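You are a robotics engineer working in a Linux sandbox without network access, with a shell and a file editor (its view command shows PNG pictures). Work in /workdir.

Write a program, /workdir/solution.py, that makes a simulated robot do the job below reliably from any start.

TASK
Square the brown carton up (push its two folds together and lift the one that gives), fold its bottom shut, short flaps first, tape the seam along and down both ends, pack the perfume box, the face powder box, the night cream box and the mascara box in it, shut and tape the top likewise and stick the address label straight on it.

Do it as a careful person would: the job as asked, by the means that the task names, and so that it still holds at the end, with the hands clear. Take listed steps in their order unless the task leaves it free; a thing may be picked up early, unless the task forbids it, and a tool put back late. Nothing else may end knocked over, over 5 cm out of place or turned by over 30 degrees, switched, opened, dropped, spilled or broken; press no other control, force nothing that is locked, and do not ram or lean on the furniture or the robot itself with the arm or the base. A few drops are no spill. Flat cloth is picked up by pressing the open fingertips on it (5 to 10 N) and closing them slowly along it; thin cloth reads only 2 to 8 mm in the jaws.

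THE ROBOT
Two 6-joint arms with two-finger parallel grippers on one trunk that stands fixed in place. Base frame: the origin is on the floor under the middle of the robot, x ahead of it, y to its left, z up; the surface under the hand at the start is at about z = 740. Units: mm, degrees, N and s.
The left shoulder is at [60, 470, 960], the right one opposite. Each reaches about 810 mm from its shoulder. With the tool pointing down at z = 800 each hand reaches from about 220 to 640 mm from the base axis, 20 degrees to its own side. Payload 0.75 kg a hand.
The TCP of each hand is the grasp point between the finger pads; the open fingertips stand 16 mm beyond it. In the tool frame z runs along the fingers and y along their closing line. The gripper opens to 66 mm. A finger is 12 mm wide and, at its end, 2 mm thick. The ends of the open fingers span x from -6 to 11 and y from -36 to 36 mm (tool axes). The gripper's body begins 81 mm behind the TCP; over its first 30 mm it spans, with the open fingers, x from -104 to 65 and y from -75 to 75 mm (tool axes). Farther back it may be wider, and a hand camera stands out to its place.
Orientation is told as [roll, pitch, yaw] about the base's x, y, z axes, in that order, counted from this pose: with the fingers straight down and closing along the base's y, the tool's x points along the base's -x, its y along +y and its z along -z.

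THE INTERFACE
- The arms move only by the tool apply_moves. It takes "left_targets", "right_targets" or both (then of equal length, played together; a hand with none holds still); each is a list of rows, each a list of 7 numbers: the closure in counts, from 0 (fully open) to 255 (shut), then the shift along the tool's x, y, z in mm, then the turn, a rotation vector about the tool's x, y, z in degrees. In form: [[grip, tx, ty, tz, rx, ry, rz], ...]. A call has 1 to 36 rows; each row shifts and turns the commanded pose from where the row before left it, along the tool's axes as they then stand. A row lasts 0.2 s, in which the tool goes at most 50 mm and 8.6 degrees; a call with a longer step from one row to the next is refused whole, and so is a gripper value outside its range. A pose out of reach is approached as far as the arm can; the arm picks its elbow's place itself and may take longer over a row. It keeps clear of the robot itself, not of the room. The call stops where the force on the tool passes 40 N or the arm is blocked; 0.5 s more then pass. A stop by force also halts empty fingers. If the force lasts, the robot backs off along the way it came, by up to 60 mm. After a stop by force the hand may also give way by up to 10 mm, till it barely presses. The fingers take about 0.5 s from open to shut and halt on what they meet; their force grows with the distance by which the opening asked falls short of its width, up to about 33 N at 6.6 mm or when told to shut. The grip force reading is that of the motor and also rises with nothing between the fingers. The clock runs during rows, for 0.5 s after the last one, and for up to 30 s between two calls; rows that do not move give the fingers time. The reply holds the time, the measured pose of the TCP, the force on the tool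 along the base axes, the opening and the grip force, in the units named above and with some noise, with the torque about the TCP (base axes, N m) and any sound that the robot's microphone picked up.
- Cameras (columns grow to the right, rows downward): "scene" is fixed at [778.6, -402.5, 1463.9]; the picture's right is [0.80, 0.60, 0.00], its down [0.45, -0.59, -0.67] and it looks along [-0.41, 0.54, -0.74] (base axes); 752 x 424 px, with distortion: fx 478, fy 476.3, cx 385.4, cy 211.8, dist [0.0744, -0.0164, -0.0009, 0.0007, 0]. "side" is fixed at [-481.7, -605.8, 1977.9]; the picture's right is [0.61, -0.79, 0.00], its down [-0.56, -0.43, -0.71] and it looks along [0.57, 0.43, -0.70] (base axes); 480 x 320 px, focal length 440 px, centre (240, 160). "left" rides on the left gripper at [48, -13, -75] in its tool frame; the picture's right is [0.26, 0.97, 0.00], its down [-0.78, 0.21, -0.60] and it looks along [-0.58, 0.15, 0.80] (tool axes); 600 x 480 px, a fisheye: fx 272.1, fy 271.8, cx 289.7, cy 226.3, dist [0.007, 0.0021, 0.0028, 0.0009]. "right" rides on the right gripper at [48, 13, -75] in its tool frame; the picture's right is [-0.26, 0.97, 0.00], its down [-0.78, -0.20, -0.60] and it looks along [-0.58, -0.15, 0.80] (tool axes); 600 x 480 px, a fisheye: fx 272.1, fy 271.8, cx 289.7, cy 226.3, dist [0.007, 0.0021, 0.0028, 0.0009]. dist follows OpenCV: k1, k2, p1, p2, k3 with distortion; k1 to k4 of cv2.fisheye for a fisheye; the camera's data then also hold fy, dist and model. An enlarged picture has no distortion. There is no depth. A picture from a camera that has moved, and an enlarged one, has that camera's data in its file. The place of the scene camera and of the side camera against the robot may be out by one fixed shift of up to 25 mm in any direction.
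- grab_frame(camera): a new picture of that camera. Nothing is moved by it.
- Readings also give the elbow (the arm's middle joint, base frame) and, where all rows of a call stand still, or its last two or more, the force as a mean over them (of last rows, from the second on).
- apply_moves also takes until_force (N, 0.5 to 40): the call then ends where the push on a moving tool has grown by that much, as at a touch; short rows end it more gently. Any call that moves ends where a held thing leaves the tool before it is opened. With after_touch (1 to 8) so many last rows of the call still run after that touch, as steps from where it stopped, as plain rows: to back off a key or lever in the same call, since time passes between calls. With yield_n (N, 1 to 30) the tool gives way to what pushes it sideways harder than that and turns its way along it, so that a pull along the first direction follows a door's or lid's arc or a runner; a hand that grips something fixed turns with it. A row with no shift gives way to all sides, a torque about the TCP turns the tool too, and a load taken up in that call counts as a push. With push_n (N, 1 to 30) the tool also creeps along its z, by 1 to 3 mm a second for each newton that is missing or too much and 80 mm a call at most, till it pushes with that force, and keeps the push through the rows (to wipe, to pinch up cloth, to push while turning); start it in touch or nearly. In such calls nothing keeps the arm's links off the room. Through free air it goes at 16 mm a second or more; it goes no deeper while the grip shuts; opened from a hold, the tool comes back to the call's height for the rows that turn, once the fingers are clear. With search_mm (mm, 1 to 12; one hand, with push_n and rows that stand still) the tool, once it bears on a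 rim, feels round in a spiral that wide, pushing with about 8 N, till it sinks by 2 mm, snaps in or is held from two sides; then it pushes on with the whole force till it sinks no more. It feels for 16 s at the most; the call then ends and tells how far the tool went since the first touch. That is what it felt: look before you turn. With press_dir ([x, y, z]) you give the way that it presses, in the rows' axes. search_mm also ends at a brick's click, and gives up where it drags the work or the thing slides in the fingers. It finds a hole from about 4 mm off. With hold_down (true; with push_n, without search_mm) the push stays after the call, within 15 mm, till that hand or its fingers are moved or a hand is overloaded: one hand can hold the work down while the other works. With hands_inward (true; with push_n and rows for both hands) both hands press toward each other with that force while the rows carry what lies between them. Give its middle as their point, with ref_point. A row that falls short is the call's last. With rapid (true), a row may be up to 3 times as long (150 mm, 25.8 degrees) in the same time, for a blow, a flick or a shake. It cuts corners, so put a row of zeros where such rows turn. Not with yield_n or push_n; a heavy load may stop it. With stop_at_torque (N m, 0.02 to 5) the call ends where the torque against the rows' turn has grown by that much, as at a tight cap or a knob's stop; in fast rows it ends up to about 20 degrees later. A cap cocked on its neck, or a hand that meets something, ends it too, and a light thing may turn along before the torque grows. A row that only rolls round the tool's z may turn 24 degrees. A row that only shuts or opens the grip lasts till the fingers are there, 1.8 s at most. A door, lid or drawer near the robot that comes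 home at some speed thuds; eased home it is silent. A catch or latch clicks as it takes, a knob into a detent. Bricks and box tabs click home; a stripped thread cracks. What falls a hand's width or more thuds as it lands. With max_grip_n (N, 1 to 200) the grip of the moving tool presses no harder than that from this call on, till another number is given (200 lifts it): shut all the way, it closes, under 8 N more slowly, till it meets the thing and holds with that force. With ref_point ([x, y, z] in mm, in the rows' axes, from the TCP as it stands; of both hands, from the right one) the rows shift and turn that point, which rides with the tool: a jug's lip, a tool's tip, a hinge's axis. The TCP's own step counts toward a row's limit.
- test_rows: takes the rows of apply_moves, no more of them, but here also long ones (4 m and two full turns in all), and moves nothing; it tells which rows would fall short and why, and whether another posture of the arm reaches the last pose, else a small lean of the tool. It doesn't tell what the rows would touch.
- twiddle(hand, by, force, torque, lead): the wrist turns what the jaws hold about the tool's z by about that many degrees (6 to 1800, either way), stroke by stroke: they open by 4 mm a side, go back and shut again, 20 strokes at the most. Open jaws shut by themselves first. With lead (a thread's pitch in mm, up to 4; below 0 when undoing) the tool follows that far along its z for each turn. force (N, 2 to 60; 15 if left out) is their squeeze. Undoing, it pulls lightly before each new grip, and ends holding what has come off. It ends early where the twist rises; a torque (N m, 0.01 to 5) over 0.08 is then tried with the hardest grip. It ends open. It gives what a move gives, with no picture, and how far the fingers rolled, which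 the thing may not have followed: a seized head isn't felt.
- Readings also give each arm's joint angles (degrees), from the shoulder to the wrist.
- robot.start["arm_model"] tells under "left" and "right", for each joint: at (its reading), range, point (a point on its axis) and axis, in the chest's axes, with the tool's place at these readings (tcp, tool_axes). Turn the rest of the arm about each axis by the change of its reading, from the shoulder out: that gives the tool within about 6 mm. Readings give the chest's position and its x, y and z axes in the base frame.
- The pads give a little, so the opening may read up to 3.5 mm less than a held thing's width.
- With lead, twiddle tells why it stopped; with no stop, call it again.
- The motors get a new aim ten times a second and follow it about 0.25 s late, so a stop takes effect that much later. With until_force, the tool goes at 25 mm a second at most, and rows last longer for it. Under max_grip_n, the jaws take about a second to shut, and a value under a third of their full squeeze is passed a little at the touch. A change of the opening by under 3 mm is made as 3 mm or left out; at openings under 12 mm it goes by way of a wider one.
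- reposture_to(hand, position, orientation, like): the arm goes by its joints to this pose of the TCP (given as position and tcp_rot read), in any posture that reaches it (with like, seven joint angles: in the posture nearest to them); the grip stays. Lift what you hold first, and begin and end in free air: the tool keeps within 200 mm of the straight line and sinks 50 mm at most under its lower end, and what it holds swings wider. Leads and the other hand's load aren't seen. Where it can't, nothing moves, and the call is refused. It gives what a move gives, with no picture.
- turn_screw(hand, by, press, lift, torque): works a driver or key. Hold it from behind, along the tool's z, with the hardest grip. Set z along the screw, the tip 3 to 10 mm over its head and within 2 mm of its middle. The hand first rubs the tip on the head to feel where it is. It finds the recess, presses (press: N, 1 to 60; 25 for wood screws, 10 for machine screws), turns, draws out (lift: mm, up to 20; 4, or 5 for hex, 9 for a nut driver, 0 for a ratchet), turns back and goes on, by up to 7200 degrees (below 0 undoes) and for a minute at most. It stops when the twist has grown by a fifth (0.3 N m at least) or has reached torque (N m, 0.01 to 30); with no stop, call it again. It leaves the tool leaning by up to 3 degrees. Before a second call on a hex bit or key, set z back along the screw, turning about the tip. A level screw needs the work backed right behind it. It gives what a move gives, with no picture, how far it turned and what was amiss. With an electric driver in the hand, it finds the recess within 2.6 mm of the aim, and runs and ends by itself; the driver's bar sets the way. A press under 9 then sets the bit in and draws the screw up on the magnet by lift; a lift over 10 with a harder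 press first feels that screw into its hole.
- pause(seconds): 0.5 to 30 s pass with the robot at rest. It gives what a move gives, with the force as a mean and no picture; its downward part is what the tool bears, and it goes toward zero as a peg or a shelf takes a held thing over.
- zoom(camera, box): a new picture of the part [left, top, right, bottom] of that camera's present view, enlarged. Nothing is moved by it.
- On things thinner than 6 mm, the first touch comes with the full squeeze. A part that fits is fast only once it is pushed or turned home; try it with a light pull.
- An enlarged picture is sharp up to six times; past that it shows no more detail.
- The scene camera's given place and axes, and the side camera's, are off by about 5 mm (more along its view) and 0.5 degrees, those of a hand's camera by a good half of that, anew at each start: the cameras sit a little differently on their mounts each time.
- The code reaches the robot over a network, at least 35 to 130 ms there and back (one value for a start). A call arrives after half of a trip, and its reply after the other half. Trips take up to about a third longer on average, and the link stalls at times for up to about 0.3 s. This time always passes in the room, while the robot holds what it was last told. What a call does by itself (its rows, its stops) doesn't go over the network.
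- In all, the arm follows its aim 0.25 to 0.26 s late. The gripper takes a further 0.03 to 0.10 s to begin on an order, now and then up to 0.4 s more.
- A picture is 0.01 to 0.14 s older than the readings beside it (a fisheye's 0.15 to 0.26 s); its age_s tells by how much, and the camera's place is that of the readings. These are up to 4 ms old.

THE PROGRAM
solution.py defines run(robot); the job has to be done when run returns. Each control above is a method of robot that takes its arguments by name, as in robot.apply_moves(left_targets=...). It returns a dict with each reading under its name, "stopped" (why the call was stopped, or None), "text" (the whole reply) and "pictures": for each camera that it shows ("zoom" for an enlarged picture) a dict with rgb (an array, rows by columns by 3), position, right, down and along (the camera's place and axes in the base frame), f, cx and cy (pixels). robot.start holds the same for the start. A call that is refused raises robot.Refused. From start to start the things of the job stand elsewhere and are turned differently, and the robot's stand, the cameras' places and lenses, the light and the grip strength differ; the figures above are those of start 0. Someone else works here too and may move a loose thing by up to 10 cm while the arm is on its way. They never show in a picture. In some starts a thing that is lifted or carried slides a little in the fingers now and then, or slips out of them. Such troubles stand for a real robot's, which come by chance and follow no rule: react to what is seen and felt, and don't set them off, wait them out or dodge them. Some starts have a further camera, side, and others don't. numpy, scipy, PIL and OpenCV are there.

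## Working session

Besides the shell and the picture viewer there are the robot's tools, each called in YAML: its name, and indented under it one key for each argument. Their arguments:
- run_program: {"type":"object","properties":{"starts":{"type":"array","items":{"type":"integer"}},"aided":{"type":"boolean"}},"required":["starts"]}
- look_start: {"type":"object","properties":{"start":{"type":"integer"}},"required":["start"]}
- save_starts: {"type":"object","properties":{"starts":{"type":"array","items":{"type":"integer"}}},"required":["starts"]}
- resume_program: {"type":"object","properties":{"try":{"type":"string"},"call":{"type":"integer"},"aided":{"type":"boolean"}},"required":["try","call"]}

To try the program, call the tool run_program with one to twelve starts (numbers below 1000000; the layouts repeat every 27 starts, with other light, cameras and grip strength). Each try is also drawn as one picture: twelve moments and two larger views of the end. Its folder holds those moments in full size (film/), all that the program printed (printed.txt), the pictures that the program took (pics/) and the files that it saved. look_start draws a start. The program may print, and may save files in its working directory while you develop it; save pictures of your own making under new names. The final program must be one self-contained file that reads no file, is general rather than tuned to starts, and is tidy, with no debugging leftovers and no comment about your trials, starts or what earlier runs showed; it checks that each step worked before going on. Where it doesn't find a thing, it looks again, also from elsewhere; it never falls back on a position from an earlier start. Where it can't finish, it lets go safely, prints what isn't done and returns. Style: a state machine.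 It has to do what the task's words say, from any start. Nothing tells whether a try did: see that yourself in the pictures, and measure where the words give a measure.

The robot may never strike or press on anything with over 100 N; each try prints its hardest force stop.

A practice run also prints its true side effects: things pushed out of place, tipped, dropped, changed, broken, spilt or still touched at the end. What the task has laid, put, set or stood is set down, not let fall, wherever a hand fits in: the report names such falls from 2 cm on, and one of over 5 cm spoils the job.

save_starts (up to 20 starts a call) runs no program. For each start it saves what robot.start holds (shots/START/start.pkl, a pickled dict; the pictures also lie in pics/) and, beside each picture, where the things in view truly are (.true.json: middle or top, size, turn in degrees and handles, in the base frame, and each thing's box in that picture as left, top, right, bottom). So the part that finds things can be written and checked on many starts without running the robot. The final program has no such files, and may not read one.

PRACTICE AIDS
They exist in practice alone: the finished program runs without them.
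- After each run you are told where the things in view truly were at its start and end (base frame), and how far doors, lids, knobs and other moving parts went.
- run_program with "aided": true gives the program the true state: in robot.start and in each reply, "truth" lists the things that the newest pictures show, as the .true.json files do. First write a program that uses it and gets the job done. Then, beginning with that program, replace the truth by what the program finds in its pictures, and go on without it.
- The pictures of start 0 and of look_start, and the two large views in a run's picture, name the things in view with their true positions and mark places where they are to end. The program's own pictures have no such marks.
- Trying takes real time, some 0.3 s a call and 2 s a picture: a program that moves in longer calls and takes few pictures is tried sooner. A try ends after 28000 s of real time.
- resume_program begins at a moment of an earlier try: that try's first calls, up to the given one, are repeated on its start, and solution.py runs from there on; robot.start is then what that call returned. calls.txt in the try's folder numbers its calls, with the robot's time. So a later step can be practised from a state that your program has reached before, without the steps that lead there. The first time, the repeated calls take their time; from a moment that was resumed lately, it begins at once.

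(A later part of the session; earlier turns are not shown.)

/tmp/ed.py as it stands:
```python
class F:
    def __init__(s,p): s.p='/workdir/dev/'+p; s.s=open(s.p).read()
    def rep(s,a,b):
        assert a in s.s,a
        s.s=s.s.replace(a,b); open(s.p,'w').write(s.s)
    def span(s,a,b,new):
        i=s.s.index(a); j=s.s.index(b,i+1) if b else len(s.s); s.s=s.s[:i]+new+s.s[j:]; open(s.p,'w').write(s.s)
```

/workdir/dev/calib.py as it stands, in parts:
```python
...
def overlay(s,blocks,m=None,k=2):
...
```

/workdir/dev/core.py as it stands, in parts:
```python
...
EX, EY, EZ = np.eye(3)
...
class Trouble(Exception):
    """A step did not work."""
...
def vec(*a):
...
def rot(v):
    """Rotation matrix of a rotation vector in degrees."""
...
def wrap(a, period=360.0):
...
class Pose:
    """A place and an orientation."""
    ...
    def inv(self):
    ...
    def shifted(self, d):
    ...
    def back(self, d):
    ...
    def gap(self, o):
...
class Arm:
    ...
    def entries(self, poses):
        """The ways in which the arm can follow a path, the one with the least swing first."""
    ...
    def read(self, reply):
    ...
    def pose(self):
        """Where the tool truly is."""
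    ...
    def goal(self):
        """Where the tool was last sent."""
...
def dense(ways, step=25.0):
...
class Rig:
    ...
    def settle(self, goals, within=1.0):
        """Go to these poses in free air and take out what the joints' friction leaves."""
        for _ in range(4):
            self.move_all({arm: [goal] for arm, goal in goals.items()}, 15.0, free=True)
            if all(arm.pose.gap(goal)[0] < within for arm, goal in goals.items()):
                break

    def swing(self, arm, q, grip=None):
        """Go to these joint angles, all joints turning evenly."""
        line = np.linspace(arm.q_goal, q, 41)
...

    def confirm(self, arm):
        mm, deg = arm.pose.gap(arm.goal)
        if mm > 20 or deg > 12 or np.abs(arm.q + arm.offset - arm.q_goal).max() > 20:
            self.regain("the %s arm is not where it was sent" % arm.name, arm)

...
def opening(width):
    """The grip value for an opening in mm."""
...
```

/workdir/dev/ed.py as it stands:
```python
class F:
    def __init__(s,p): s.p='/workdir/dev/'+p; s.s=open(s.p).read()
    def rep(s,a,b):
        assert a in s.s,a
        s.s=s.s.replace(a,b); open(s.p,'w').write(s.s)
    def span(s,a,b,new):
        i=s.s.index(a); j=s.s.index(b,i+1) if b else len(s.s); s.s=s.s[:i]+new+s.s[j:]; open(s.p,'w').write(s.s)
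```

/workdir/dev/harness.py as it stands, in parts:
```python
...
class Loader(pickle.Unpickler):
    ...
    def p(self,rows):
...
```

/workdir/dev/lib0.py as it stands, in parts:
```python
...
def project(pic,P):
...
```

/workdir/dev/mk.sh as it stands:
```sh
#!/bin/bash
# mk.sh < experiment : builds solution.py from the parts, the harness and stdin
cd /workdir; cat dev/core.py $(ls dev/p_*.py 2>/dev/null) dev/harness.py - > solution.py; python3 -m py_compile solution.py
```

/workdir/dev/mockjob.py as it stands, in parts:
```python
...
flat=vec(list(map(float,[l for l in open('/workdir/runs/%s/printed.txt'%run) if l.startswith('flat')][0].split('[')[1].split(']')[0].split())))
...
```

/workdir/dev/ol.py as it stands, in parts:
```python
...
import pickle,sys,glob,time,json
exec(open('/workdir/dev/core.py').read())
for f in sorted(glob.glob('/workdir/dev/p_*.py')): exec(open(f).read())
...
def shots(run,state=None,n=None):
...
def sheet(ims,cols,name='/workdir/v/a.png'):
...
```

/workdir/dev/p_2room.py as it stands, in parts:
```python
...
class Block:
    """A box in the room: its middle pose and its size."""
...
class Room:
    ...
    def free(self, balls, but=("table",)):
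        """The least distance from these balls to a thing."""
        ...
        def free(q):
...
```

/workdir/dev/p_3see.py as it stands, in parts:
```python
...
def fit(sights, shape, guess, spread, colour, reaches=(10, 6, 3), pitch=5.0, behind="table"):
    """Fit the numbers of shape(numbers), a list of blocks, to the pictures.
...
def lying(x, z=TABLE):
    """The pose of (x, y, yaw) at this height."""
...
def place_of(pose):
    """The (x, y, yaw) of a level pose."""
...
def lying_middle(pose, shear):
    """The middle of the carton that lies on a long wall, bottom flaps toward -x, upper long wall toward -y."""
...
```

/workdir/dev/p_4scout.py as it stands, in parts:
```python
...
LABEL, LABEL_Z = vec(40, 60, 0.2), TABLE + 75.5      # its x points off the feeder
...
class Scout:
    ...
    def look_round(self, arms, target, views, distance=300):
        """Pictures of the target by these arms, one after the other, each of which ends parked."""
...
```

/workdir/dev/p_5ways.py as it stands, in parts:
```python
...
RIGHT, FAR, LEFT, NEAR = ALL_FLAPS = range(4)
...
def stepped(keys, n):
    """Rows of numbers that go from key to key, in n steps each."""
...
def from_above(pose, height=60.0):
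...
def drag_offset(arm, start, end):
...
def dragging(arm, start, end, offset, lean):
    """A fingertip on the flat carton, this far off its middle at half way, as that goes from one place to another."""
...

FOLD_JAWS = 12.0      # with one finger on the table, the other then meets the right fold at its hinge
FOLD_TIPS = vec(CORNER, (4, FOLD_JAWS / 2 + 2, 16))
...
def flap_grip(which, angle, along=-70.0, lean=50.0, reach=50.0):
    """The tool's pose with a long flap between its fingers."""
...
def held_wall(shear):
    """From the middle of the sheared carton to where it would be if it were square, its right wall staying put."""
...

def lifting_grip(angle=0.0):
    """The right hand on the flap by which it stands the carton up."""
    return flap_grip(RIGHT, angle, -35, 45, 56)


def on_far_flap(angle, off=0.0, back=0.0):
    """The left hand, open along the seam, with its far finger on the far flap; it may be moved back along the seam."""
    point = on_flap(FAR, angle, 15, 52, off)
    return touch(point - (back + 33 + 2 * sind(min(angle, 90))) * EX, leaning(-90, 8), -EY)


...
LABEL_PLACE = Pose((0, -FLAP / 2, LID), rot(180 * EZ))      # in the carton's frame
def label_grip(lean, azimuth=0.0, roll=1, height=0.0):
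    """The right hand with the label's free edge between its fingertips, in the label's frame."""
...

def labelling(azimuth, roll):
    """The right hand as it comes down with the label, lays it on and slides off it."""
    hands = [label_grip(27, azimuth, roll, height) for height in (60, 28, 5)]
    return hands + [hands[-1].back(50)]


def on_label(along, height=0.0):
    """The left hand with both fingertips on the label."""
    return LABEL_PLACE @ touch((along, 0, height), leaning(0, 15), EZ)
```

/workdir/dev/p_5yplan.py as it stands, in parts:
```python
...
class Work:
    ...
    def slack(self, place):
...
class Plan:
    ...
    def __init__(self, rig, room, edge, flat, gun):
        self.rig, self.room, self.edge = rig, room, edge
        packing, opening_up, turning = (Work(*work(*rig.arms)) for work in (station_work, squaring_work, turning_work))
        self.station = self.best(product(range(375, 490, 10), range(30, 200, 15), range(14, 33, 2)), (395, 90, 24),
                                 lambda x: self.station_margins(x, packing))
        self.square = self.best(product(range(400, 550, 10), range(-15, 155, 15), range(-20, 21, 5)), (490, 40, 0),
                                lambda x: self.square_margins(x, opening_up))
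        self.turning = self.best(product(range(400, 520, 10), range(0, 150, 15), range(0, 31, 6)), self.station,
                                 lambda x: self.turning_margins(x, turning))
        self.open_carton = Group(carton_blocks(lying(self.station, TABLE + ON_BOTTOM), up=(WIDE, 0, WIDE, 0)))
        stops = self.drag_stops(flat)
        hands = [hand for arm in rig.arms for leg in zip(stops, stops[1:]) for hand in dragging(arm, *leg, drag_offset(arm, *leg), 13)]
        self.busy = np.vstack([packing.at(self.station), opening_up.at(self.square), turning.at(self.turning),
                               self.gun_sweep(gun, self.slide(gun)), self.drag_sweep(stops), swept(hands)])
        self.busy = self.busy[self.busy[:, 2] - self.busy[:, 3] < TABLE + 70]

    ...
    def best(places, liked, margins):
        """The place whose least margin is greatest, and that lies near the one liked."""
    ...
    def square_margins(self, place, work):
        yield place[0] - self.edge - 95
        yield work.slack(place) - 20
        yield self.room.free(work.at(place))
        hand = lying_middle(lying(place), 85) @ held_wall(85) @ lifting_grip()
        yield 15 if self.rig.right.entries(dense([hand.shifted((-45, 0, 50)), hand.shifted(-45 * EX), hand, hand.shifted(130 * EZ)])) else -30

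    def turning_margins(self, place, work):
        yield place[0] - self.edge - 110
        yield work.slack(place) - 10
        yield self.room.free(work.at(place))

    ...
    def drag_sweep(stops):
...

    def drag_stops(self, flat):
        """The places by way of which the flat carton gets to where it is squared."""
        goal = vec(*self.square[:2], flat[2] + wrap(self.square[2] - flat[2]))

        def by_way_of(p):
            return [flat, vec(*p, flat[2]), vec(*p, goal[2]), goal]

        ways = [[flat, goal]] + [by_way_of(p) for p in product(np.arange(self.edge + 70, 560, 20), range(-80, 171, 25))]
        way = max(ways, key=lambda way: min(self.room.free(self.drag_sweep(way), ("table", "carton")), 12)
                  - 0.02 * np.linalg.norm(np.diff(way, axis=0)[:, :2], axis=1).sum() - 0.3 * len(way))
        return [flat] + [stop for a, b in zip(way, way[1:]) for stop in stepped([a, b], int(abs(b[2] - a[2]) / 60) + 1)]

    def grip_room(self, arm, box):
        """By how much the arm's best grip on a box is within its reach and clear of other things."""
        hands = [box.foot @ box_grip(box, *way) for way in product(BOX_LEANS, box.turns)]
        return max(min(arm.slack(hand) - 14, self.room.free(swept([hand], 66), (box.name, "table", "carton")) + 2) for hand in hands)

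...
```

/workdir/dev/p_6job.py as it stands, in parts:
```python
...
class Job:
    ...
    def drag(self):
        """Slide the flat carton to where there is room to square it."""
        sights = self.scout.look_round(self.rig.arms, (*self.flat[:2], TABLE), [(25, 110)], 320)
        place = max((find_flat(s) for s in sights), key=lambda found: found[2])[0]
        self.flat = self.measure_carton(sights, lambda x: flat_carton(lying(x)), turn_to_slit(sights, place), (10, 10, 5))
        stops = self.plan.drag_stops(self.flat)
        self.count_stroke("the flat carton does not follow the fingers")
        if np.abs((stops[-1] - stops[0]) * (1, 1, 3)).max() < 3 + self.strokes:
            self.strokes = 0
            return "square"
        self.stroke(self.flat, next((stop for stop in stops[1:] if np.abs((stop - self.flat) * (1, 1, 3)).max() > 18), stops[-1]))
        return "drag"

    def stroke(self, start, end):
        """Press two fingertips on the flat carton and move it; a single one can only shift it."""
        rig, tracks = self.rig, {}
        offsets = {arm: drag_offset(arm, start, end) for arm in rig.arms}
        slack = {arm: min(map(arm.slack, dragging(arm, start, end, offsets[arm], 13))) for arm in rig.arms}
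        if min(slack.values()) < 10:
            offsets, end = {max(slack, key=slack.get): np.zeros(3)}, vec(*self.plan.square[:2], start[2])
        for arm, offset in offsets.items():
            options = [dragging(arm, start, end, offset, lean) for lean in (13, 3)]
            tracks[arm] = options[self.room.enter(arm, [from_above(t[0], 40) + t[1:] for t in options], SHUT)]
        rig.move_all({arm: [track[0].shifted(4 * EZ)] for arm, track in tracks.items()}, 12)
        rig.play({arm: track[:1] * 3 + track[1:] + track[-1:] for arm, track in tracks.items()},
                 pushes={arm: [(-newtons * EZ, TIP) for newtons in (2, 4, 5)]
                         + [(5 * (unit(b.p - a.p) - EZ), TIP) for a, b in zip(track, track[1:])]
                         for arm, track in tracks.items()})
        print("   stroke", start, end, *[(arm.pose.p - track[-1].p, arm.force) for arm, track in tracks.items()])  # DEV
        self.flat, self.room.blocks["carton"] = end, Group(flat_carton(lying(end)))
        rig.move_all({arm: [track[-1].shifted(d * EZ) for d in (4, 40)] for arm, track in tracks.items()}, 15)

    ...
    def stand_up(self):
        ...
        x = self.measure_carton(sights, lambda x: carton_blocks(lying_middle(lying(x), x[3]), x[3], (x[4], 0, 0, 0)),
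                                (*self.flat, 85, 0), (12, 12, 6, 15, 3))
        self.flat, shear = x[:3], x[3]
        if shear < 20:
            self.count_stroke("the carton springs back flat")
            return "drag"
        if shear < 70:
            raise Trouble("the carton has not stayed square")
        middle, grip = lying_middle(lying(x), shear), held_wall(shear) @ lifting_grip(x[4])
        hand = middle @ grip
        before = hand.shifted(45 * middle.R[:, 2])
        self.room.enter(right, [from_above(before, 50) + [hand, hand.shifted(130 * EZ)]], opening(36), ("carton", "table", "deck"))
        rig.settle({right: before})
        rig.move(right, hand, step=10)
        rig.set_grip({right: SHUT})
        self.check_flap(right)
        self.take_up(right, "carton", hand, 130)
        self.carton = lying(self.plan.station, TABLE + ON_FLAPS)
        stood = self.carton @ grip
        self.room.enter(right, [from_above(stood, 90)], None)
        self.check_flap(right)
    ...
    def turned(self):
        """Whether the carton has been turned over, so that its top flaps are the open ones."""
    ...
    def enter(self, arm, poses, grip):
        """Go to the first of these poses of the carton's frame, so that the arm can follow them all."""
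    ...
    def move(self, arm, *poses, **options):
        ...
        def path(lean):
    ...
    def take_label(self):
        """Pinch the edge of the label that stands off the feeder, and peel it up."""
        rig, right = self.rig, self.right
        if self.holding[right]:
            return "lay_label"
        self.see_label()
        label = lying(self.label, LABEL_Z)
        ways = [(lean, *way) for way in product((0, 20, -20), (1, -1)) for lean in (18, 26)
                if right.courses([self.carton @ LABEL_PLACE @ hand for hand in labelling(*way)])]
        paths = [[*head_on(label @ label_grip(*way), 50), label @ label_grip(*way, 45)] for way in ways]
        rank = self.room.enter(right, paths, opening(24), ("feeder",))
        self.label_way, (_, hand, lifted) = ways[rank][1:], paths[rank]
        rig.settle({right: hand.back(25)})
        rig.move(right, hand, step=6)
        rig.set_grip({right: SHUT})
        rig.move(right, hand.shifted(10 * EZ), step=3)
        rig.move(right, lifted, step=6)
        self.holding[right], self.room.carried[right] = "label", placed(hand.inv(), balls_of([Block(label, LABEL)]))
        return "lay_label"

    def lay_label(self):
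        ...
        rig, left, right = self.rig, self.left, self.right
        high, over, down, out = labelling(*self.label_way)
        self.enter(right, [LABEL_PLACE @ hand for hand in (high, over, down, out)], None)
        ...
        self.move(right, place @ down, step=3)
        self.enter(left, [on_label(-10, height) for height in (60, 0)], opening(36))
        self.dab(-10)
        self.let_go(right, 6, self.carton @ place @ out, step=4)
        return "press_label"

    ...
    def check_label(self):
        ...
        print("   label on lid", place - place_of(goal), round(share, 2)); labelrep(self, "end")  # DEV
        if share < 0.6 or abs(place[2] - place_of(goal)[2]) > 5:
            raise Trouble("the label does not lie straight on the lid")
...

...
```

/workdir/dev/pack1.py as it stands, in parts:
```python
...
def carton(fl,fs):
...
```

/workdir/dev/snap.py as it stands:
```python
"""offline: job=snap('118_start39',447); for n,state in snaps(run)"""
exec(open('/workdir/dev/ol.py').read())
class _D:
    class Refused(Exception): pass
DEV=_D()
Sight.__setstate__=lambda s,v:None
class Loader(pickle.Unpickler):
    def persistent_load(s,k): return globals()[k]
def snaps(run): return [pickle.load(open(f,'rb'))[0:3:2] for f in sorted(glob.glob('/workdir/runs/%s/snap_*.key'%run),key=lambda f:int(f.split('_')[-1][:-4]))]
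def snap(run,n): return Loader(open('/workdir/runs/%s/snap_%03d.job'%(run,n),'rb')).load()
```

```bash
cd /workdir; cat > /tmp/e.py <<'EOF'
import sys; sys.path.insert(0,'/workdir/dev')
from ed import F
f=F('p_5ways.py')
f.span('def lifting_grip','def on_far_flap','''def lifting_grip(angle=0.0, lean=45.0):
    """The right hand on the flap by which it stands the carton up."""
    return flap_grip(RIGHT, angle, -35, lean, 56)


def lifting(arm, place, shear, angle=0.0):
    """That grip on the lying carton and the way to it, at a lean that keeps the wrist ahead of the trunk."""
    middle = lying_middle(lying(place), shear)
    for lean in (45, 53, 61):
        grip = held_wall(shear) @ lifting_grip(angle, lean)
        before = (middle @ grip).shifted(43 * middle.R[:, 2])
        if before.back(arm.lengths[2]).p[0] > 130:
            break
    return grip, from_above(before, 50) + from_above(middle @ grip, 130)[::-1]


''')
f=F('p_5yplan.py')
f.span('        hand = lying_middle(lying(place), 85)','\n    def turning_margins','''        yield 15 if self.rig.right.entries(dense(lifting(self.rig.right, place, 85)[1])) else -30
''')
f=F('p_6job.py')
f.span('        middle, grip = lying_middle(lying(x), shear)','        rig.settle({right: before})','''        grip, path = lifting(right, self.flat, shear, x[4])
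        self.room.enter(right, [path], opening(36), ("carton", "table", "deck"))
        _, before, hand, _ = path
''')
f=F('core.py')
f.rep('''            if all(arm.pose.gap(goal)[0] < within for arm, goal in goals.items()):
                break
''','''            if all(arm.pose.gap(goal)[0] < within for arm, goal in goals.items()):
                break
        for arm in goals:
            self.confirm(arm, 12)
''')
f.rep('''    def confirm(self, arm):
        mm, deg = arm.pose.gap(arm.goal)
        if mm > 20 or''','''    def confirm(self, arm, within=20.0):
        mm, deg = arm.pose.gap(arm.goal)
        if mm > within or''')
EOF
python3 /tmp/e.py; ls runs/121_start86/pics | awk -F_ '$1>=1140 && $1<=1210' | grep png | tr '\n' ' '; cat dev/m.py; cat dev/ol.py
```

```text
1142_left.png 1145_left.png 1148_left.png 1153_left.png 1167_left.png 1170_left.png 1174_right.png 1177_right.png 1179_scene.png 1180_side.png 1183_left.png 1188_right.png 1191_right.png #!/usr/bin/env python3
"""montage: m.py out cols width files..."""
import sys,cv2,numpy as np,os
out,cols,w=sys.argv[1],int(sys.argv[2]),int(sys.argv[3]); ims=[]
for f in sys.argv[4:]:
    im=cv2.imread(f); im=cv2.resize(im,(w,int(im.shape[0]*w/im.shape[1])),interpolation=cv2.INTER_AREA)
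    cv2.putText(im,os.path.basename(f)[:-4],(3,14),0,.5,(0,255,255),1); ims.append(im)
rows=[]
for i in range(0,len(ims),cols):
    r=ims[i:i+cols]; h=max(x.shape[0] for x in r)
    r=[np.pad(x,((0,h-x.shape[0]),(0,0),(0,0))) for x in r]+[np.zeros((h,w,3),np.uint8)]*(cols-len(r)); rows.append(np.hstack(r))
cv2.imwrite(out,np.vstack(rows))
"""offline: exec this, then S,A=shots('073_start12')"""
import pickle,sys,glob,time,json
exec(open('/workdir/dev/core.py').read())
for f in sorted(glob.glob('/workdir/dev/p_*.py')): exec(open(f).read())
np.set_printoptions(precision=1,suppress=True,linewidth=200)
def shots(run,state=None,n=None):
    d=pickle.load(open('/workdir/runs/%s/shots.pkl'%run,'rb')); st=pickle.load(open('/workdir/shots/%d/start.pkl'%(int(run.split('start')[1])%27),'rb'))
    A={k:Arm(k,d['start'] if 'arm_model' in d['start'] else st) for k in('left','right')}; S=[]
    for a,o in zip(A.values(),d['offs']): a.offset,a.skew=o
    for v in d['shots']:
        if (state and v['state']!=state) or (n and v['n'] not in n): continue
        a=A[v['arm']]; a.q=v['q']; a.reading=Pose(*v['reading']); a.table_tone=v['tone']; a.width=v['width']; rgb=cv2.imdecode(v['png'],1); x=Sight(dict(v['meta'],rgb=rgb),a); x.v=v; x.raw=rgb; x.T=v['truth']; x.tool=a.pose; S.append(x)
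    return S,A
def alltruth(S):
    T={}
    for s in S: T.update(s.T)
    return T
def overlay(s,blocks,m=None,k=1.5):
    im=cv2.resize(s.raw[...,::-1],None,fx=k,fy=k,interpolation=cv2.INTER_CUBIC); a,b,t,_=s.rim(blocks,3); c=corners(blocks)
    for p in s.project(c[a]+t*(c[b]-c[a])): cv2.circle(im,tuple(np.int32((p+.5)*k-.5)),1,(255,255,0),-1)
    if m is not None:
        for p in m.pixels: cv2.circle(im,tuple(np.int32((p+.5)*k-.5)),1,(0,255,0),-1)
    cv2.putText(im,str(s.v['n']),(3,14),0,.5,(0,255,255),1)
    return im
def ortho(v,F,u0,u1,v0,v1,S=3,step=20):
    u,w=np.meshgrid(np.arange(u0*S,u1*S)/S,np.arange(v1*S,v0*S,-1)/S)
    im=v.pick(v.raw,v.project(F@np.stack([u,w,0*u],-1)))[...,::-1].copy()
    for a in range(u0,u1,step): cv2.line(im,((a-u0)*S,0),((a-u0)*S,9999),(255,255,0),1); cv2.putText(im,str(a),((a-u0)*S,14),0,.35,(255,255,255))
    for a in range(v0,v1,step): cv2.line(im,(0,(v1-a)*S),(9999,(v1-a)*S),(255,255,0),1); cv2.putText(im,str(a),(4,(v1-a)*S),0,.35,(255,255,255))
    return im
def sheet(ims,cols,name='/workdir/v/a.png'):
    h,w=max(i.shape[0] for i in ims),max(i.shape[1] for i in ims); ims=[np.pad(i,((0,h-i.shape[0]),(0,w-i.shape[1]),(0,0))) for i in ims]; ims+=[0*ims[0]]*(-len(ims)%cols)
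    cv2.imwrite(name,np.vstack([np.hstack(ims[i:i+cols]) for i in range(0,len(ims),cols)]))
```

```bash
cd /workdir; cat > /tmp/l.py <<'EOF'
exec(open('/workdir/dev/snap.py').read())
ims=[]
for run in sys.argv[1:]:
    n=[n for n,s in snaps(run) if s=='lay_label'][0]; j=snap(run,n)
    S,A=shots(run,'lay_label'); high,over,down,out=labelling(*j.label_way)
    held=j.carton@LABEL_PLACE@over@label_grip(0,*j.label_way).inv()
    t=S[0].T.get('address label'); 
    print(run,j.label_way,[l.split()[2] for l in open('/workdir/runs/%s/printed.txt'%run).read().split('== take_label')[1].splitlines() if 'enter right' in l][0],'model yaw %.1f'%wrap(np.degrees(np.arctan2(held.R[1,1],held.R[0,1]))-place_of(j.carton)[2]-90,180), t and ('true',held.inv()@vec(t['centre']),'yaw %.1f'%wrap(t['yaw']-place_of(j.carton)[2]-90,180),t['tilt'],t['size']))
    x,share,e=fit(S,lambda x:[Block(held@lying(x,0),LABEL)],(0,0,0),(4,4,10),"white",(12,6,3),3.0,"not white"); print('  3',x,round(share,2),e)
    sh=lambda x:[Block(held@Pose(x[:3],rot(x[3:])),LABEL)]
    x6,share,e=fit(S,sh,[0]*6,(4,4,4,10,10,10),"white",(12,6,3),3.0,"not white"); print('  6',x6,round(share,2),e)
    for s in S:
        im=overlay(s,[Block(held@lying(x,0),LABEL)],k=2); u,v=np.int32(s.project(held.p)*2); ims.append(im[max(v-150,0):v+150,u-160:u+160])
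sheet(ims[:8],4)
EOF
python3 /tmp/l.py 121_start{86,89,90,84,95}
```

```text
121_start86 (-20, 1) 9 model yaw -2.0 ('true', array([-3.3, -2.8,  0.4]), 'yaw -5.5', 28, [60.0, 40.0, 0.0])
  3 [-0.9 -1.3 -3.2] 0.88 [0.3 0.4 0.8]
  6 [-0.8 -1.6  0.4  1.3 -0.1 -3.6] 0.88 [0.5 0.6 1.4 1.9 2.3 1. ]
121_start89 (0, 1) 0 model yaw 0.0 ('true', array([ 0.1, -2.7, -0.4]), 'yaw -0.0', 19, [60.0, 40.0, 0.0])
  3 [-0.2  2.1 -2.4] 0.69 [0.5 0.4 1.3]
  6 [ 1.2  1.5  1.5  0.2 16.8 -0.2] 0.88 [0.6 0.6 1.3 1.7 3.4 0.9]
121_start90 (0, 1) 0 model yaw 0.0 ('true', array([ 0.2, -7.8,  0.7]), 'yaw 0.6', 29, [60.0, 40.0, 0.0])
  3 [ 1.4 -1.4 -0.7] 0.89 [0.3 0.4 0.9]
  6 [ 1.4 -1.4  0.   0.4 -0.  -0.8] 0.9 [0.4 0.5 1.  1.6 2.1 0.9]
121_start84 (-20, 1) 9 model yaw -2.0 ('true', array([ 3. ,  4.9, -1.2]), 'yaw -2.7', 27, [60.0, 40.0, 0.0])
  3 [ 2.1  5.2 -1.6] 0.85 [0.3 0.4 0.9]
  6 [ 2.4  4.4  1.5  0.8 -0.2 -1.7] 0.85 [0.4 0.6 1.1 1.4 2.4 1. ]
121_start95 (0, 1) 0 model yaw 0.0 ('true', array([-3.6,  5.7,  4.9]), 'yaw -1.6', 29, [60.0, 40.0, 0.0])
  3 [-1.1  3.7 -0.5] 0.91 [0.4 0.3 0.9]
  6 [-0.1  2.8  2.7 -0.3  0.3 -0.5] 0.91 [0.5 0.5 1.2 1.7 2.1 1. ]
```

View /workdir/v/a.png

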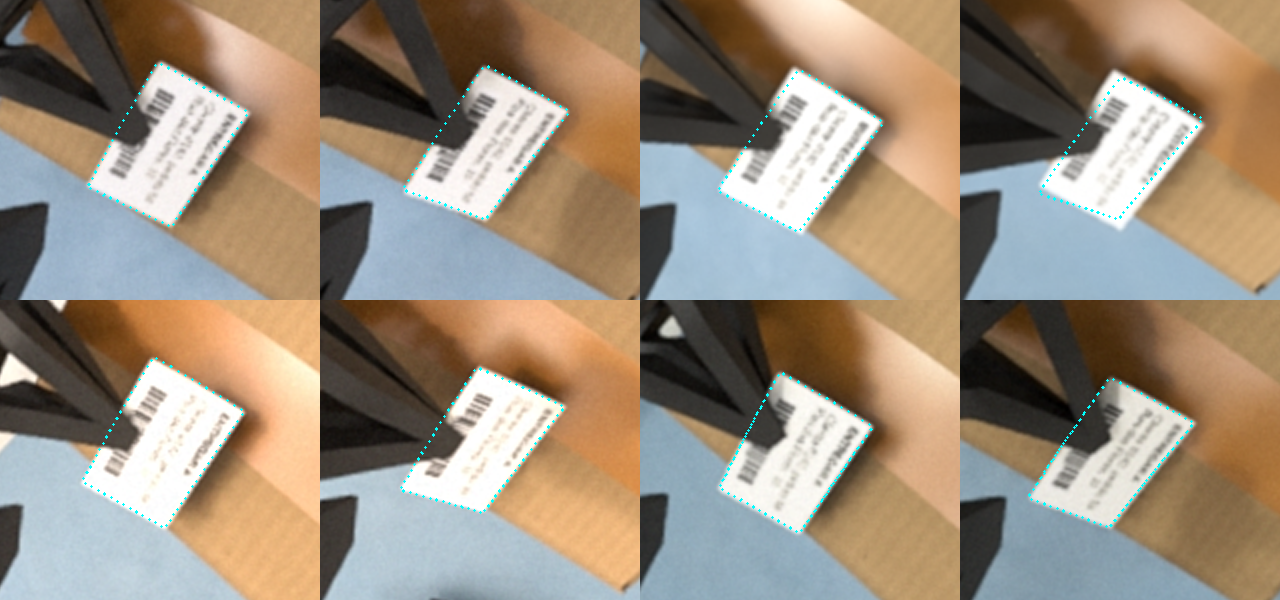

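```bash
cd /workdir; cat > /tmp/e.py <<'EOF'
import sys; sys.path.insert(0,'/workdir/dev')
from ed import F
f=F('p_5ways.py')
f.span('def labelling','def on_label','''def labelling(grip):
    """The right hand as it comes down with the label in this grip, lays its far edge on and slides off it."""
    hands = [LABEL_PLACE @ grip.turned(-27 * EY, 9 * EX).shifted(height * EZ) for height in (60, 28, 5)]
    return hands + [hands[-1].back(50)]


''')
f=F('p_6job.py')
f.rep('[self.carton @ LABEL_PLACE @ hand for hand in labelling(*way)]','[self.carton @ hand for hand in labelling(label_grip(0, *way))]')
f.rep('self.label_way, (_, hand, lifted) = ways[rank][1:], paths[rank]','self.label_grip, (_, hand, lifted) = label_grip(0, *ways[rank][1:]), paths[rank]')
f.span('        high, over, down, out = labelling','        self.enter(left, [on_label(-10','''        hands = labelling(self.label_grip)
        self.enter(right, hands, None)
        rig.settle({right: self.carton @ hands[1]})
        held = right.pose @ self.label_grip.inv()
        sights = self.scout.look_round([left], held.p, ((20, 60), (25, 120)), 220)
        x, share, _ = fit(sights, lambda x: [Block(held @ Pose(x[:3], rot(x[3:])), LABEL)], np.zeros(6), (4, 4, 2, 2, 8, 10),
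                          "white", (12, 6, 3), 3.0, "not white")
        print("   label in hand", x, round(share, 2))  # DEV
        if share < 0.3:
            self.holding[right] = None
            raise Trouble("the label is not in the hand")
        _, over, down, out = labelling(lying(x[[0, 1, 5]], 0).inv() @ self.label_grip)
        rig.settle({right: self.carton @ over})
        self.move(right, down, step=3)
''')
f.rep('self.carton @ place @ out','self.carton @ out')
f.rep('place_of(goal)[2]) > 5:','place_of(goal)[2]) > 6:')
EOF
python3 /tmp/e.py; grep -n "label" dev/stubs.py dev/mockjob.py; (echo "END='done'"; cat dev/std.txt) | dev/mk.sh; T=280 dev/mj.sh 121_start94 121_start90
```

```text
dev/stubs.py:2:labelrep=lambda *a:None
dev/stubs.py:3:fit_label=lambda s,g,*a:(vec(g),1,0)
-- 121_start94
square tight (5, 'feeder');== end at done (call 950, 1474 s) 0 to do
-- 121_start90
drag: the flat carton does not follow the fingers
drag: the flat carton does not follow the fingers
drag: the flat carton does not follow the fingers
drag: the flat carton does not follow the fingers
drag: the flat carton does not follow the fingers
== end at done (call 1027, 1984 s) 8 to do
```

```bash
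cd /workdir; grep -E "best|stroke" /tmp/mock/121_start90.txt | cut -c1-100 | head -14;  grep -E "best|stroke" runs/121_start90/printed.txt | cut -c1-100 | head -14; cat dev/stubs.py | cut -c1-200
```

```text
   best [375. 105.  22.] [52. 28. 16. 17. 13.] deck
   best [430. 135.  -5.] [67.  9.  3. 15.] feeder
   best [400. 105.   0.] [22. 86. 23.] feeder
   best [340.  450.   -4.1] [ 25. 221.  27.  31.  21.  19.] gun
   best [340. 540.  14.] [ 37. 224.  57.  27.  24.  20.] perfume box
   best [430.  570.   15.1] [124. 171.  37.  34.  23.  26.] gun
   best [340.  630.  -10.3] [ 23. 212. 113.  20.  20.  16.] night cream box
   stroke [471.6 157.6  54.4] [430.  135.   54.4] (array([-0. ,  0. , -0.1]), array([0., 0., 0.]))
   stroke [430.  135.   54.4] [430.  135.   54.4] (array([-0.1,  0.1, -0.1]), array([0., 0., 0.]))
   stroke [430.  135.   54.4] [430.  135.   54.4] (array([-0.1,  0.1, -0.1]), array([0., 0., 0.]))
   stroke [430.  135.   54.4] [430.  135.   54.4] (array([-0.1,  0.1, -0.1]), array([0., 0., 0.]))
   stroke [430.  135.   54.4] [430.  135.   54.4] (array([-0.1,  0.1, -0.1]), array([0., 0., 0.]))
   stroke [430.  135.   54.4] [430.  135.   54.4] (array([-0.1,  0.1, -0.1]), array([0., 0., 0.]))
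   stroke [430.  135.   54.4] [430.  135.   54.4] (array([-0.1,  0.1, -0.1]), array([0., 0., 0.]))
   best [375. 105.  22.] [52. 28. 16. 17. 13.] deck
   best [420.  60. -20.] [57. 11. -1. 15.] feeder
   best [400. 105.   0.] [22. 86. 23.] feeder
   best [340.  450.   -4.1] [ 25. 221.  39.  31.  21.  19.] gun
   best [340.  540.   14.1] [ 37. 224.  57.  27.  24.  20.] perfume box
   best [430.  570.   15.1] [124. 171.  37.  34.  23.  26.] gun
   best [340.  360.   18.6] [ 23. 217.  15.  31.  18.  20.] perfume box
   stroke [471.8 157.9  54.5] [420.   60.   54.5] (array([0.8, 0.3, 4.3]), array([-3. ,  8.7, 12.3])
   stroke [416.5 113.7  66.6] [398.  120.   66.6] (array([ 2.8, -0.1,  2.5]), array([ 7.5, -2.2, 11.
   stroke [397.  120.8  65.7] [398.  120.   22.9] (array([10.2,  3.9,  2.3]), array([-3.3,  1.4,  2.
   stroke [390.1 123.1  24.3] [398. 120. -20.] (array([ 8.6, -0.8,  2.9]), array([-2.4,  1. ,  3.9])
   stroke [394.2 111.8 -22.5] [420.  60. -20.] (array([ 4. , -0.1,  2.1]), array([-3.4,  6.8,  8.8])
_sag=Arm.sag; Arm.sag=lambda s,q,push=None:_sag(s,q)
labelrep=lambda *a:None
fit_label=lambda s,g,*a:(vec(g),1,0)
Job.has_gun=lambda s:True
_note=Rig.note
def _n(s,r): s.heard.update(['rip','snap']); return _note(s,r)
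Rig.note=_n
import itertools; _e=itertools.cycle((-13,0,0)); flap_edges=lambda *a:vec(-30,30)+next(_e)
tape_shown=lambda *a:np.ones(20,bool)
def _n(s,r): s.heard.update(['rip']); return _note(s,r)
Rig.note=_n
_ch=Room.choose
def ch(s,arm,paths,width=None,but=(),enough=15.):
    r=_ch(s,arm,paths,width,but,enough)
    if r[2]<8: print('    tight',min((round(v),k) for q in r[1] for k,v in s.gaps(arm,q,width,None,but).items()))
    return r
Room.choose=ch

def _sb(s):
    s.note_box(s.pushed); print('turn_box:',s.pushed.name,s.pushed.place); return 'clear'
Job.search_box=_sb
def _np(s,name,sight):
    s.piles[PACKING[name][0]]+=s.boxes[name].size[2]; del s.boxes[name], s.room.blocks[name]; s.tick('pack the '+name); return True
Job.note_packed=_np
```

```bash
cd /workdir; cat > /tmp/e.py <<'EOF'
import sys; sys.path.insert(0,'/workdir/dev')
from ed import F
f=F('p_5ways.py')
f.rep('''FOLD_JAWS = 12.0 ''','''def drag_slack(arm, start, end):
    return min(map(arm.slack, dragging(arm, start, end, drag_offset(arm, start, end), 13))) - 10


FOLD_JAWS = 12.0 ''')
f=F('p_5yplan.py')
f.rep('''        yield work.slack(place) - 20
''','''        yield work.slack(place) - 20
        yield 3 * drag_slack(self.rig.right, place, place)
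''')
f.span('''        def by_way_of(p):''','''    def grip_room''','''        def legs(way):
            stops = [flat] + [stop for a, b in zip(way, way[1:]) for stop in stepped([a, b], int(abs(b[2] - a[2]) / 60) + 1)]
            return list(zip(stops, stops[1:]))

        def worth(way):
            reach = [drag_slack(arm, a, b) for a, b in legs(way) if abs(b[2] - a[2]) > 1 for arm in self.rig.arms]
            return (min(self.room.free(self.drag_sweep(way), ("table", "carton")), 12) - 100 * (min(reach + [0]) < 0)
                    - 0.02 * np.linalg.norm(np.diff(way, axis=0)[:, :2], axis=1).sum() - 0.3 * len(way))

        places = product(np.arange(self.edge + 70, 560, 20), range(-80, 171, 25))
        return legs(max([[flat, goal]] + [[flat, vec(*p, flat[2]), vec(*p, goal[2]), goal] for p in places], key=worth))

''')
f.rep('''    def drag_stops(self, flat):
        """The places by way of which the flat carton gets to where it is squared."""''','''    def drag_legs(self, flat):
        """The legs by which the flat carton gets to where it is squared; it takes both hands to turn it."""''')
f.span('        stops = self.drag_stops(flat)','        self.busy = np.vstack','''        legs = self.drag_legs(flat)
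        hands = [hand for arm in rig.arms for leg in legs for hand in dragging(arm, *leg, drag_offset(arm, *leg), 13)]
''')
f.rep('self.drag_sweep(stops), swept','*map(self.drag_sweep, legs), swept')
f=F('p_6job.py')
f.rep('stops = self.plan.drag_stops(self.flat)','stops = [end for _, end in self.plan.drag_legs(self.flat)]')
f.rep('(stops[-1] - stops[0])','(stops[-1] - self.flat)')
f.span('        slack = {arm: min(map(arm.slack, dragging','        for arm, offset in offsets','''        slack = {arm: drag_slack(arm, start, end) for arm in rig.arms}
        if min(slack.values()) < -1:
            offsets, end = {max(slack, key=slack.get): np.zeros(3)}, vec(*end[:2], start[2])
''')
EOF
python3 /tmp/e.py; (echo "END='done'"; cat dev/std.txt) | dev/mk.sh; T=280 dev/mj.sh 121_start94 121_start90; for r in 90 94; do grep -E "best.*(feeder|deck)|stroke" /tmp/mock/121_start$r.txt | cut -c1-70 | head -14; done
```

```text
-- 121_start94
square tight (5, 'feeder');== end at done (call 950, 1474 s) 0 to do
-- 121_start90
== end at done (call 958, 1501 s) 0 to do
   best [375. 105.  22.] [52. 28. 16. 17. 13.] deck
   best [430. 135.  -5.] [67.  9. 54.  3. 15.] feeder
   best [400. 105.   0.] [22. 86. 23.] feeder
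   stroke [471.6 157.6  54.4] [418.  145.   54.4] (array([-0. ,  0. , 
   stroke [418.  145.   54.4] [430. 135.  -5.] (array([-0.,  0., -0.])
   best [430. 135.  -5.] [67.  9. 55.  3. 15.] feeder
   best [400.  30.   0.] [ 22. 116.  16.] feeder
   stroke [411.1 144.5   0.1] [430. 135.  -5.] (array([-0.,  0., -0.])
```

```bash
cd /workdir; cat > /tmp/e.py <<'EOF'
import sys; sys.path.insert(0,'/workdir/dev')
from ed import F
f=F('p_6job.py')
f.rep('for stop in stops[1:] if','for stop in stops if')
f=F('p_5yplan.py')
f.rep('''        return legs(max([[flat, goal]] + [[flat, vec(*p, flat[2]), vec(*p, goal[2]), goal] for p in places], key=worth))
''','''        best = max([[flat, goal]] + [[flat, vec(*p, flat[2]), vec(*p, goal[2]), goal] for p in places], key=worth)
        print("   drag way", best[1], round(worth(best)))  # DEV
        return legs(best)
''')
EOF
python3 /tmp/e.py; (echo "END='done'"; cat dev/std.txt) | dev/mk.sh; T=280 dev/mj.sh 121_start{94,90,86,95}; for r in 90 94 86 95; do grep -E "stroke|drag way" /tmp/mock/121_start$r.txt | cut -c1-60 | head -14; done
```

```text
-- 121_start94
square tight (5, 'feeder');== end at done (call 950, 1474 s) 0 to do
-- 121_start90
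== end at done (call 958, 1501 s) 0 to do
-- 121_start86
== end at done (call 991, 1562 s) 0 to do
-- 121_start95
== end at done (call 971, 1524 s) 0 to do
   drag way [418.  145.   54.4] 1
   drag way [418.  145.   54.4] 1
   stroke [471.6 157.6  54.4] [418.  145.   54.4] (array([-0
   drag way [430. 135.  -5.] 3
   stroke [418.  145.   54.4] [430. 135.  -5.] (array([-0., 
   drag way [430. 135.  -5.] 3
   drag way [430. 135.  -5.] 3
   drag way [430. 135.  -5.] 3
   stroke [411.1 144.5   0.1] [430. 135.  -5.] (array([-0., 
   drag way [430. 135.  -5.] 3
   drag way [450.  45. -10.] 9
   drag way [450.  45. -10.] 9
   stroke [362.5 -55.2  22.7] [450.  45. -10.] (array([-0., 
   drag way [450.  45. -10.] 11
   drag way [490.  30.  -5.] 10
   drag way [490.  30.  -5.] 10
   stroke [454.5  86.7  -1.1] [490.  30.  -5.] (array([-0. ,
   drag way [490.  30.  -5.] 11
```

run_program:
  starts: [97,98,100,101,102,103,117,121]
  aided: true

```text
start 97: the program ran to its end; ended at 1930 s after 1195 calls; force stops 0; side effects: none; picture: runs/124_start97/film.png
truly, at the start (base frame, mm): perfume box middle [387.0, 299.0, 757.0], turned 104.0 degrees; brown carton inside top [430.0, 95.0, 813.0], turned -98.0 degrees; face powder box middle [386.0, -277.0, 752.0], turned 141.0 degrees; night cream box middle [578.0, 240.0, 758.0], turned -111.0 degrees; mascara box middle [568.0, -270.0, 751.0], turned 6.0 degrees; address label middle [630.0, -282.0, 815.0], turned -97.0 degrees; brown carton left bottom flap middle [396.0, 130.0, 748.0], turned to 0.0 degrees (shut 90.0, open 0.0); brown carton front bottom flap middle [388.0, 100.0, 742.0], turned to 0.0 degrees (shut 90.0, open 0.0); brown carton left wall middle [473.0, 119.0, 748.0],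 turned to 2.0 degrees (shut 90.0, open 0.0); brown carton back bottom flap middle [370.0, -38.0, 751.0], turned to 0.0 degrees (shut 90.0, open 0.0); brown carton right bottom flap middle [370.0, -69.0, 744.0], turned to -0.0 degrees (shut 90.0, open 0.0); brown carton right wall middle [447.0, -79.0, 744.0], turned to 2.0 degrees (shut 90.0, open 0.0); brown carton back wall middle [451.0, -49.0, 751.0], turned to 178.0 degrees (shut 90.0, open 0.0); brown carton left top flap middle [550.0, 109.0, 748.0], turned to 0.0 degrees (shut 90.0, open 0.0); brown carton front top flap middle [550.0, 79.0, 742.0], turned to 0.0 degrees (shut 90.0, open 0.0); brown carton right top flap middle [524.0, -89.0, 744.0], turned to -0.0 degrees (shut 90.0, open 0.0)
truly, at the end (base frame, mm): brown carton middle [358.0, 164.0, 787.0], turned 20.0 degrees; address label middle [396.0, 61.0, 835.0], turned -70.0 degrees; purple sponge pack middle [405.0, -410.0, 785.0], turned -90.0 degrees; pink sponge pack middle [505.0, -410.0, 785.0], turned -90.0 degrees; red tape gun middle [510.0, 459.0, 769.0], turned 4.0 degrees; hook rack sign middle [445.0, -625.0, 766.0], turned -90.0 degrees; notched bar middle [380.0, -625.0, 749.0], turned -90.0 degrees; orange sponge pack middle [605.0, -410.0, 785.0], turned -90.0 degrees
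truly, parts that move: brown carton left bottom flap turns from 90 (shut) to 0 (open) degrees: 0 at the start, 0 to 94.4 on the way, 89.7 at the end; brown carton front bottom flap turns from 90 (shut) to 0 (open) degrees: 0 at the start, -1.5 to 90.3 on the way, 90 at the end; brown carton left wall turns from 90 (shut) to 0 (open) degrees: 2 at the start, 2 to 135 on the way, 89 at the end; brown carton back bottom flap turns from 90 (shut) to 0 (open) degrees: 0 at the start, -1.8 to 90.3 on the way, 90 at the end; brown carton right bottom flap turns from 90 (shut) to 0 (open) degrees: -0 at the start, -0.5 to 102.7 on the way, 89.7 at the end; brown carton right wall turns from 90 (shut) to 0 (open) degrees: 2 at the start, 2 to 135 on the way, 89 at the end; brown carton back wall turns from 90 (shut) to 0 (open) degrees: 178 at the start, 45 to 178 on the way, 91 at the end; brown carton left top flap turns from 90 (shut) to 0 (open) degrees: 0 at the start, 0 to 98.8 on the way, 89.9 at the end
48. 56. 14. 83. 61.] 176
== press_label (call 1167, 1884 s)
== check_label (call 1176, 1895 s)
   label on lid [ 0.5 -3.2 -0.5] 0.99
  L end w 6.0 ('in tool', array([ 80.5, 528.5, 283.8]), 'on carton', array([  0.1, -38.9,  47.6]), 'yaw -89.9', 'tilt', 0, [60.0, 40.0, 0.0], [835.0, 835.0]) dev [-1.  2.  2.] [ 3.1 -0.3  0.8]
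== finish (call 1194, 1928 s)
== end at done (call 1195, 1930 s) 0 to do
------------------------------------------------------------------------------------------------------------------------------------------------------------------------------------------------------------------------------------------------------------------------------------------------------------------------------------------------------------------------------------------------------------------------------------------------------------------------------------------------------------------------------------------------------------------------------------------------------------------------------------------------------------------------------------------------------------------------------------------------------------------------------------------------------------------------------------------------------------------------------------------------------------------------------------------------------------------------------------------------------------------------------------------------------------------------------------------------------------------------------------------------------------------------------------------------------------------------------------------------------------------------------------------------------------------------------------------------------------------------------------------------------------------------------------------------------------------------------------------------------------------------------------------------------------------------------------------------------------------------------------------------------------------------------------------------------------------------------------------------------------------------------------------------------------------------------------------------------------------------------------------------------------------------------------------------------------------------------------------------------------------------------------------------------------------------------------------------------------------------------------------------------------------------------------

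start 98: the program ran to its end; ended at 2137 s after 1262 calls; force stops 0; side effects: none; picture: runs/124_start98/film.png
truly, at the start (base frame, mm): perfume box middle [395.0, 298.0, 757.0], turned -108.0 degrees; brown carton inside top [455.0, 105.0, 813.0], turned -90.0 degrees; face powder box middle [429.0, -288.0, 752.0], turned 154.0 degrees; night cream box middle [574.0, 285.0, 758.0], turned -59.0 degrees; mascara box middle [474.0, -185.0, 751.0], turned 47.0 degrees; address label middle [613.0, -240.0, 815.0], turned -90.0 degrees; brown carton left bottom flap middle [418.0, 135.0, 748.0], turned to 0.0 degrees (shut 90.0, open 0.0); brown carton back bottom flap middle [414.0, -35.0, 751.0], turned to 0.0 degrees (shut 90.0, open 0.0); brown carton right bottom flap middle [418.0, -65.0, 744.0], turned to -0.0 degrees (shut 90.0, open 0.0); brown carton front bottom flap middle [414.0, 105.0, 742.0], turned to 0.0 degrees (shut 90.0, open 0.0); brown carton left wall middle [495.0, 135.0, 748.0], turned to 2.0 degrees (shut 90.0, open 0.0); brown carton back wall middle [495.0, -35.0, 751.0], turned to 178.0 degrees (shut 90.0, open 0.0); brown carton right wall middle [495.0, -65.0, 744.0], turned to 2.0 degrees (shut 90.0, open 0.0); brown carton left top flap middle [572.0, 135.0, 748.0], turned to 0.0 degrees (shut 90.0, open 0.0); brown carton front top flap middle [576.0, 105.0, 742.0], turned to 0.0 degrees (shut 90.0, open 0.0); brown carton right top flap middle [572.0, -65.0, 744.0], turned to -0.0 degrees (shut 90.0, open 0.0)
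truly, at the end (base frame, mm): brown carton middle [366.0, 171.0, 787.0], turned 23.0 degrees; address label middle [410.0, 71.0, 835.0], turned -67.0 degrees; purple sponge pack middle [405.0, -410.0, 785.0], turned -90.0 degrees; pink sponge pack middle [505.0, -410.0, 785.0], turned -90.0 degrees; hook rack sign middle [445.0, -625.0, 766.0], turned -90.0 degrees; red tape gun middle [526.0, 413.0, 769.0], turned 4.0 degrees; notched bar middle [380.0, -625.0, 749.0], turned -90.0 degrees; orange sponge pack middle [605.0, -410.0, 785.0], turned -90.0 degrees; brown carton front top flap middle [380.0, 138.0, 833.0], turned to 90.2 degrees (shut 90.0, open 0.0)
truly, parts that move: brown carton left bottom flap turns from 90 (shut) to 0 (open) degrees: 0 at the start, 0 to 94 on the way, 89.7 at the end; brown carton back bottom flap turns from 90 (shut) to 0 (open) degrees: 0 at the start, -1.5 to 90.3 on the way, 90 at the end; brown carton right bottom flap turns from 90 (shut) to 0 (open) degrees: -0 at the start, -0.1 to 105 on the way, 89.7 at the end; brown carton front bottom flap turns from 90 (shut) to 0 (open) degrees: 0 at the start, -1.5 to 90.3 on the way, 90 at the end; brown carton left wall turns from 90 (shut) to 0 (open) degrees: 2 at the start, 2 to 135 on the way, 89.5 at the end; brown carton back wall turns from 90 (shut) to 0 (open) degrees: 178 at the start, 45 to 178 on the way, 90.5 at the end; brown carton right wall turns from 90 (shut) to 0 (open) degrees: 2 at the start, 2 to 135 on the way, 89.5 at the end; brown carton left top flap turns from 90 (shut) to 0 (open) degrees: 0 at the start, -2.3 to 98 on the way, 89.9 at the end
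172
== press_label (call 1232, 2086 s)
== check_label (call 1243, 2099 s)
   route right 298
   label on lid [-0.5 -0.7 -0.5] 0.97
  L end w 6.5 ('in tool', array([ 66.6, 536.9, 288.4]), 'on carton', array([ -0.8, -32.1,  47.6]), 'yaw -90.1', 'tilt', 0, [60.0, 40.0, 0.0], [835.0, 835.0]) dev [-2.  3.  1.] [3.5 0.1 1.8] snap
== finish (call 1261, 2136 s)
== end at done (call 1262, 2137 s) 0 to do
---------------------------------------------------------------------------------------------------------------------------------------------------------------------------------------------------------------------------------------------------------------------------------------------------------------------------------------------------------------------------------------------------------------------------------------------------------------------------------------------------------------------------------------------------------------------------------------------------------------------------------------------------------------------------------------------------------------------------------------------------------------------------------------------------------------------------------------------------------------------------------------------------------------------------------------------------------------------------------------------------------------------------------------------------------------------------------------------------------------------------------------------------------------------------------------------------------------------------------------------------------------------------------------------------------------------------------------------------------------------------------------------------------------------------------------------------------------------------------------------------------------------------------------------------------------------------------------------------------------------------------------------------------------------------------------------------------------------------------------------------------------------------------------------------------------------------------------------------------------------------------------------------------------------------------------------------------------------------------------------------------------------------------------------------------------------------------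---------------------------------------------------------------------------------------------------

start 100: the program ran to its end; ended at 2068 s after 1223 calls; force stops 0; side effects: none; picture: runs/124_start100/film.png
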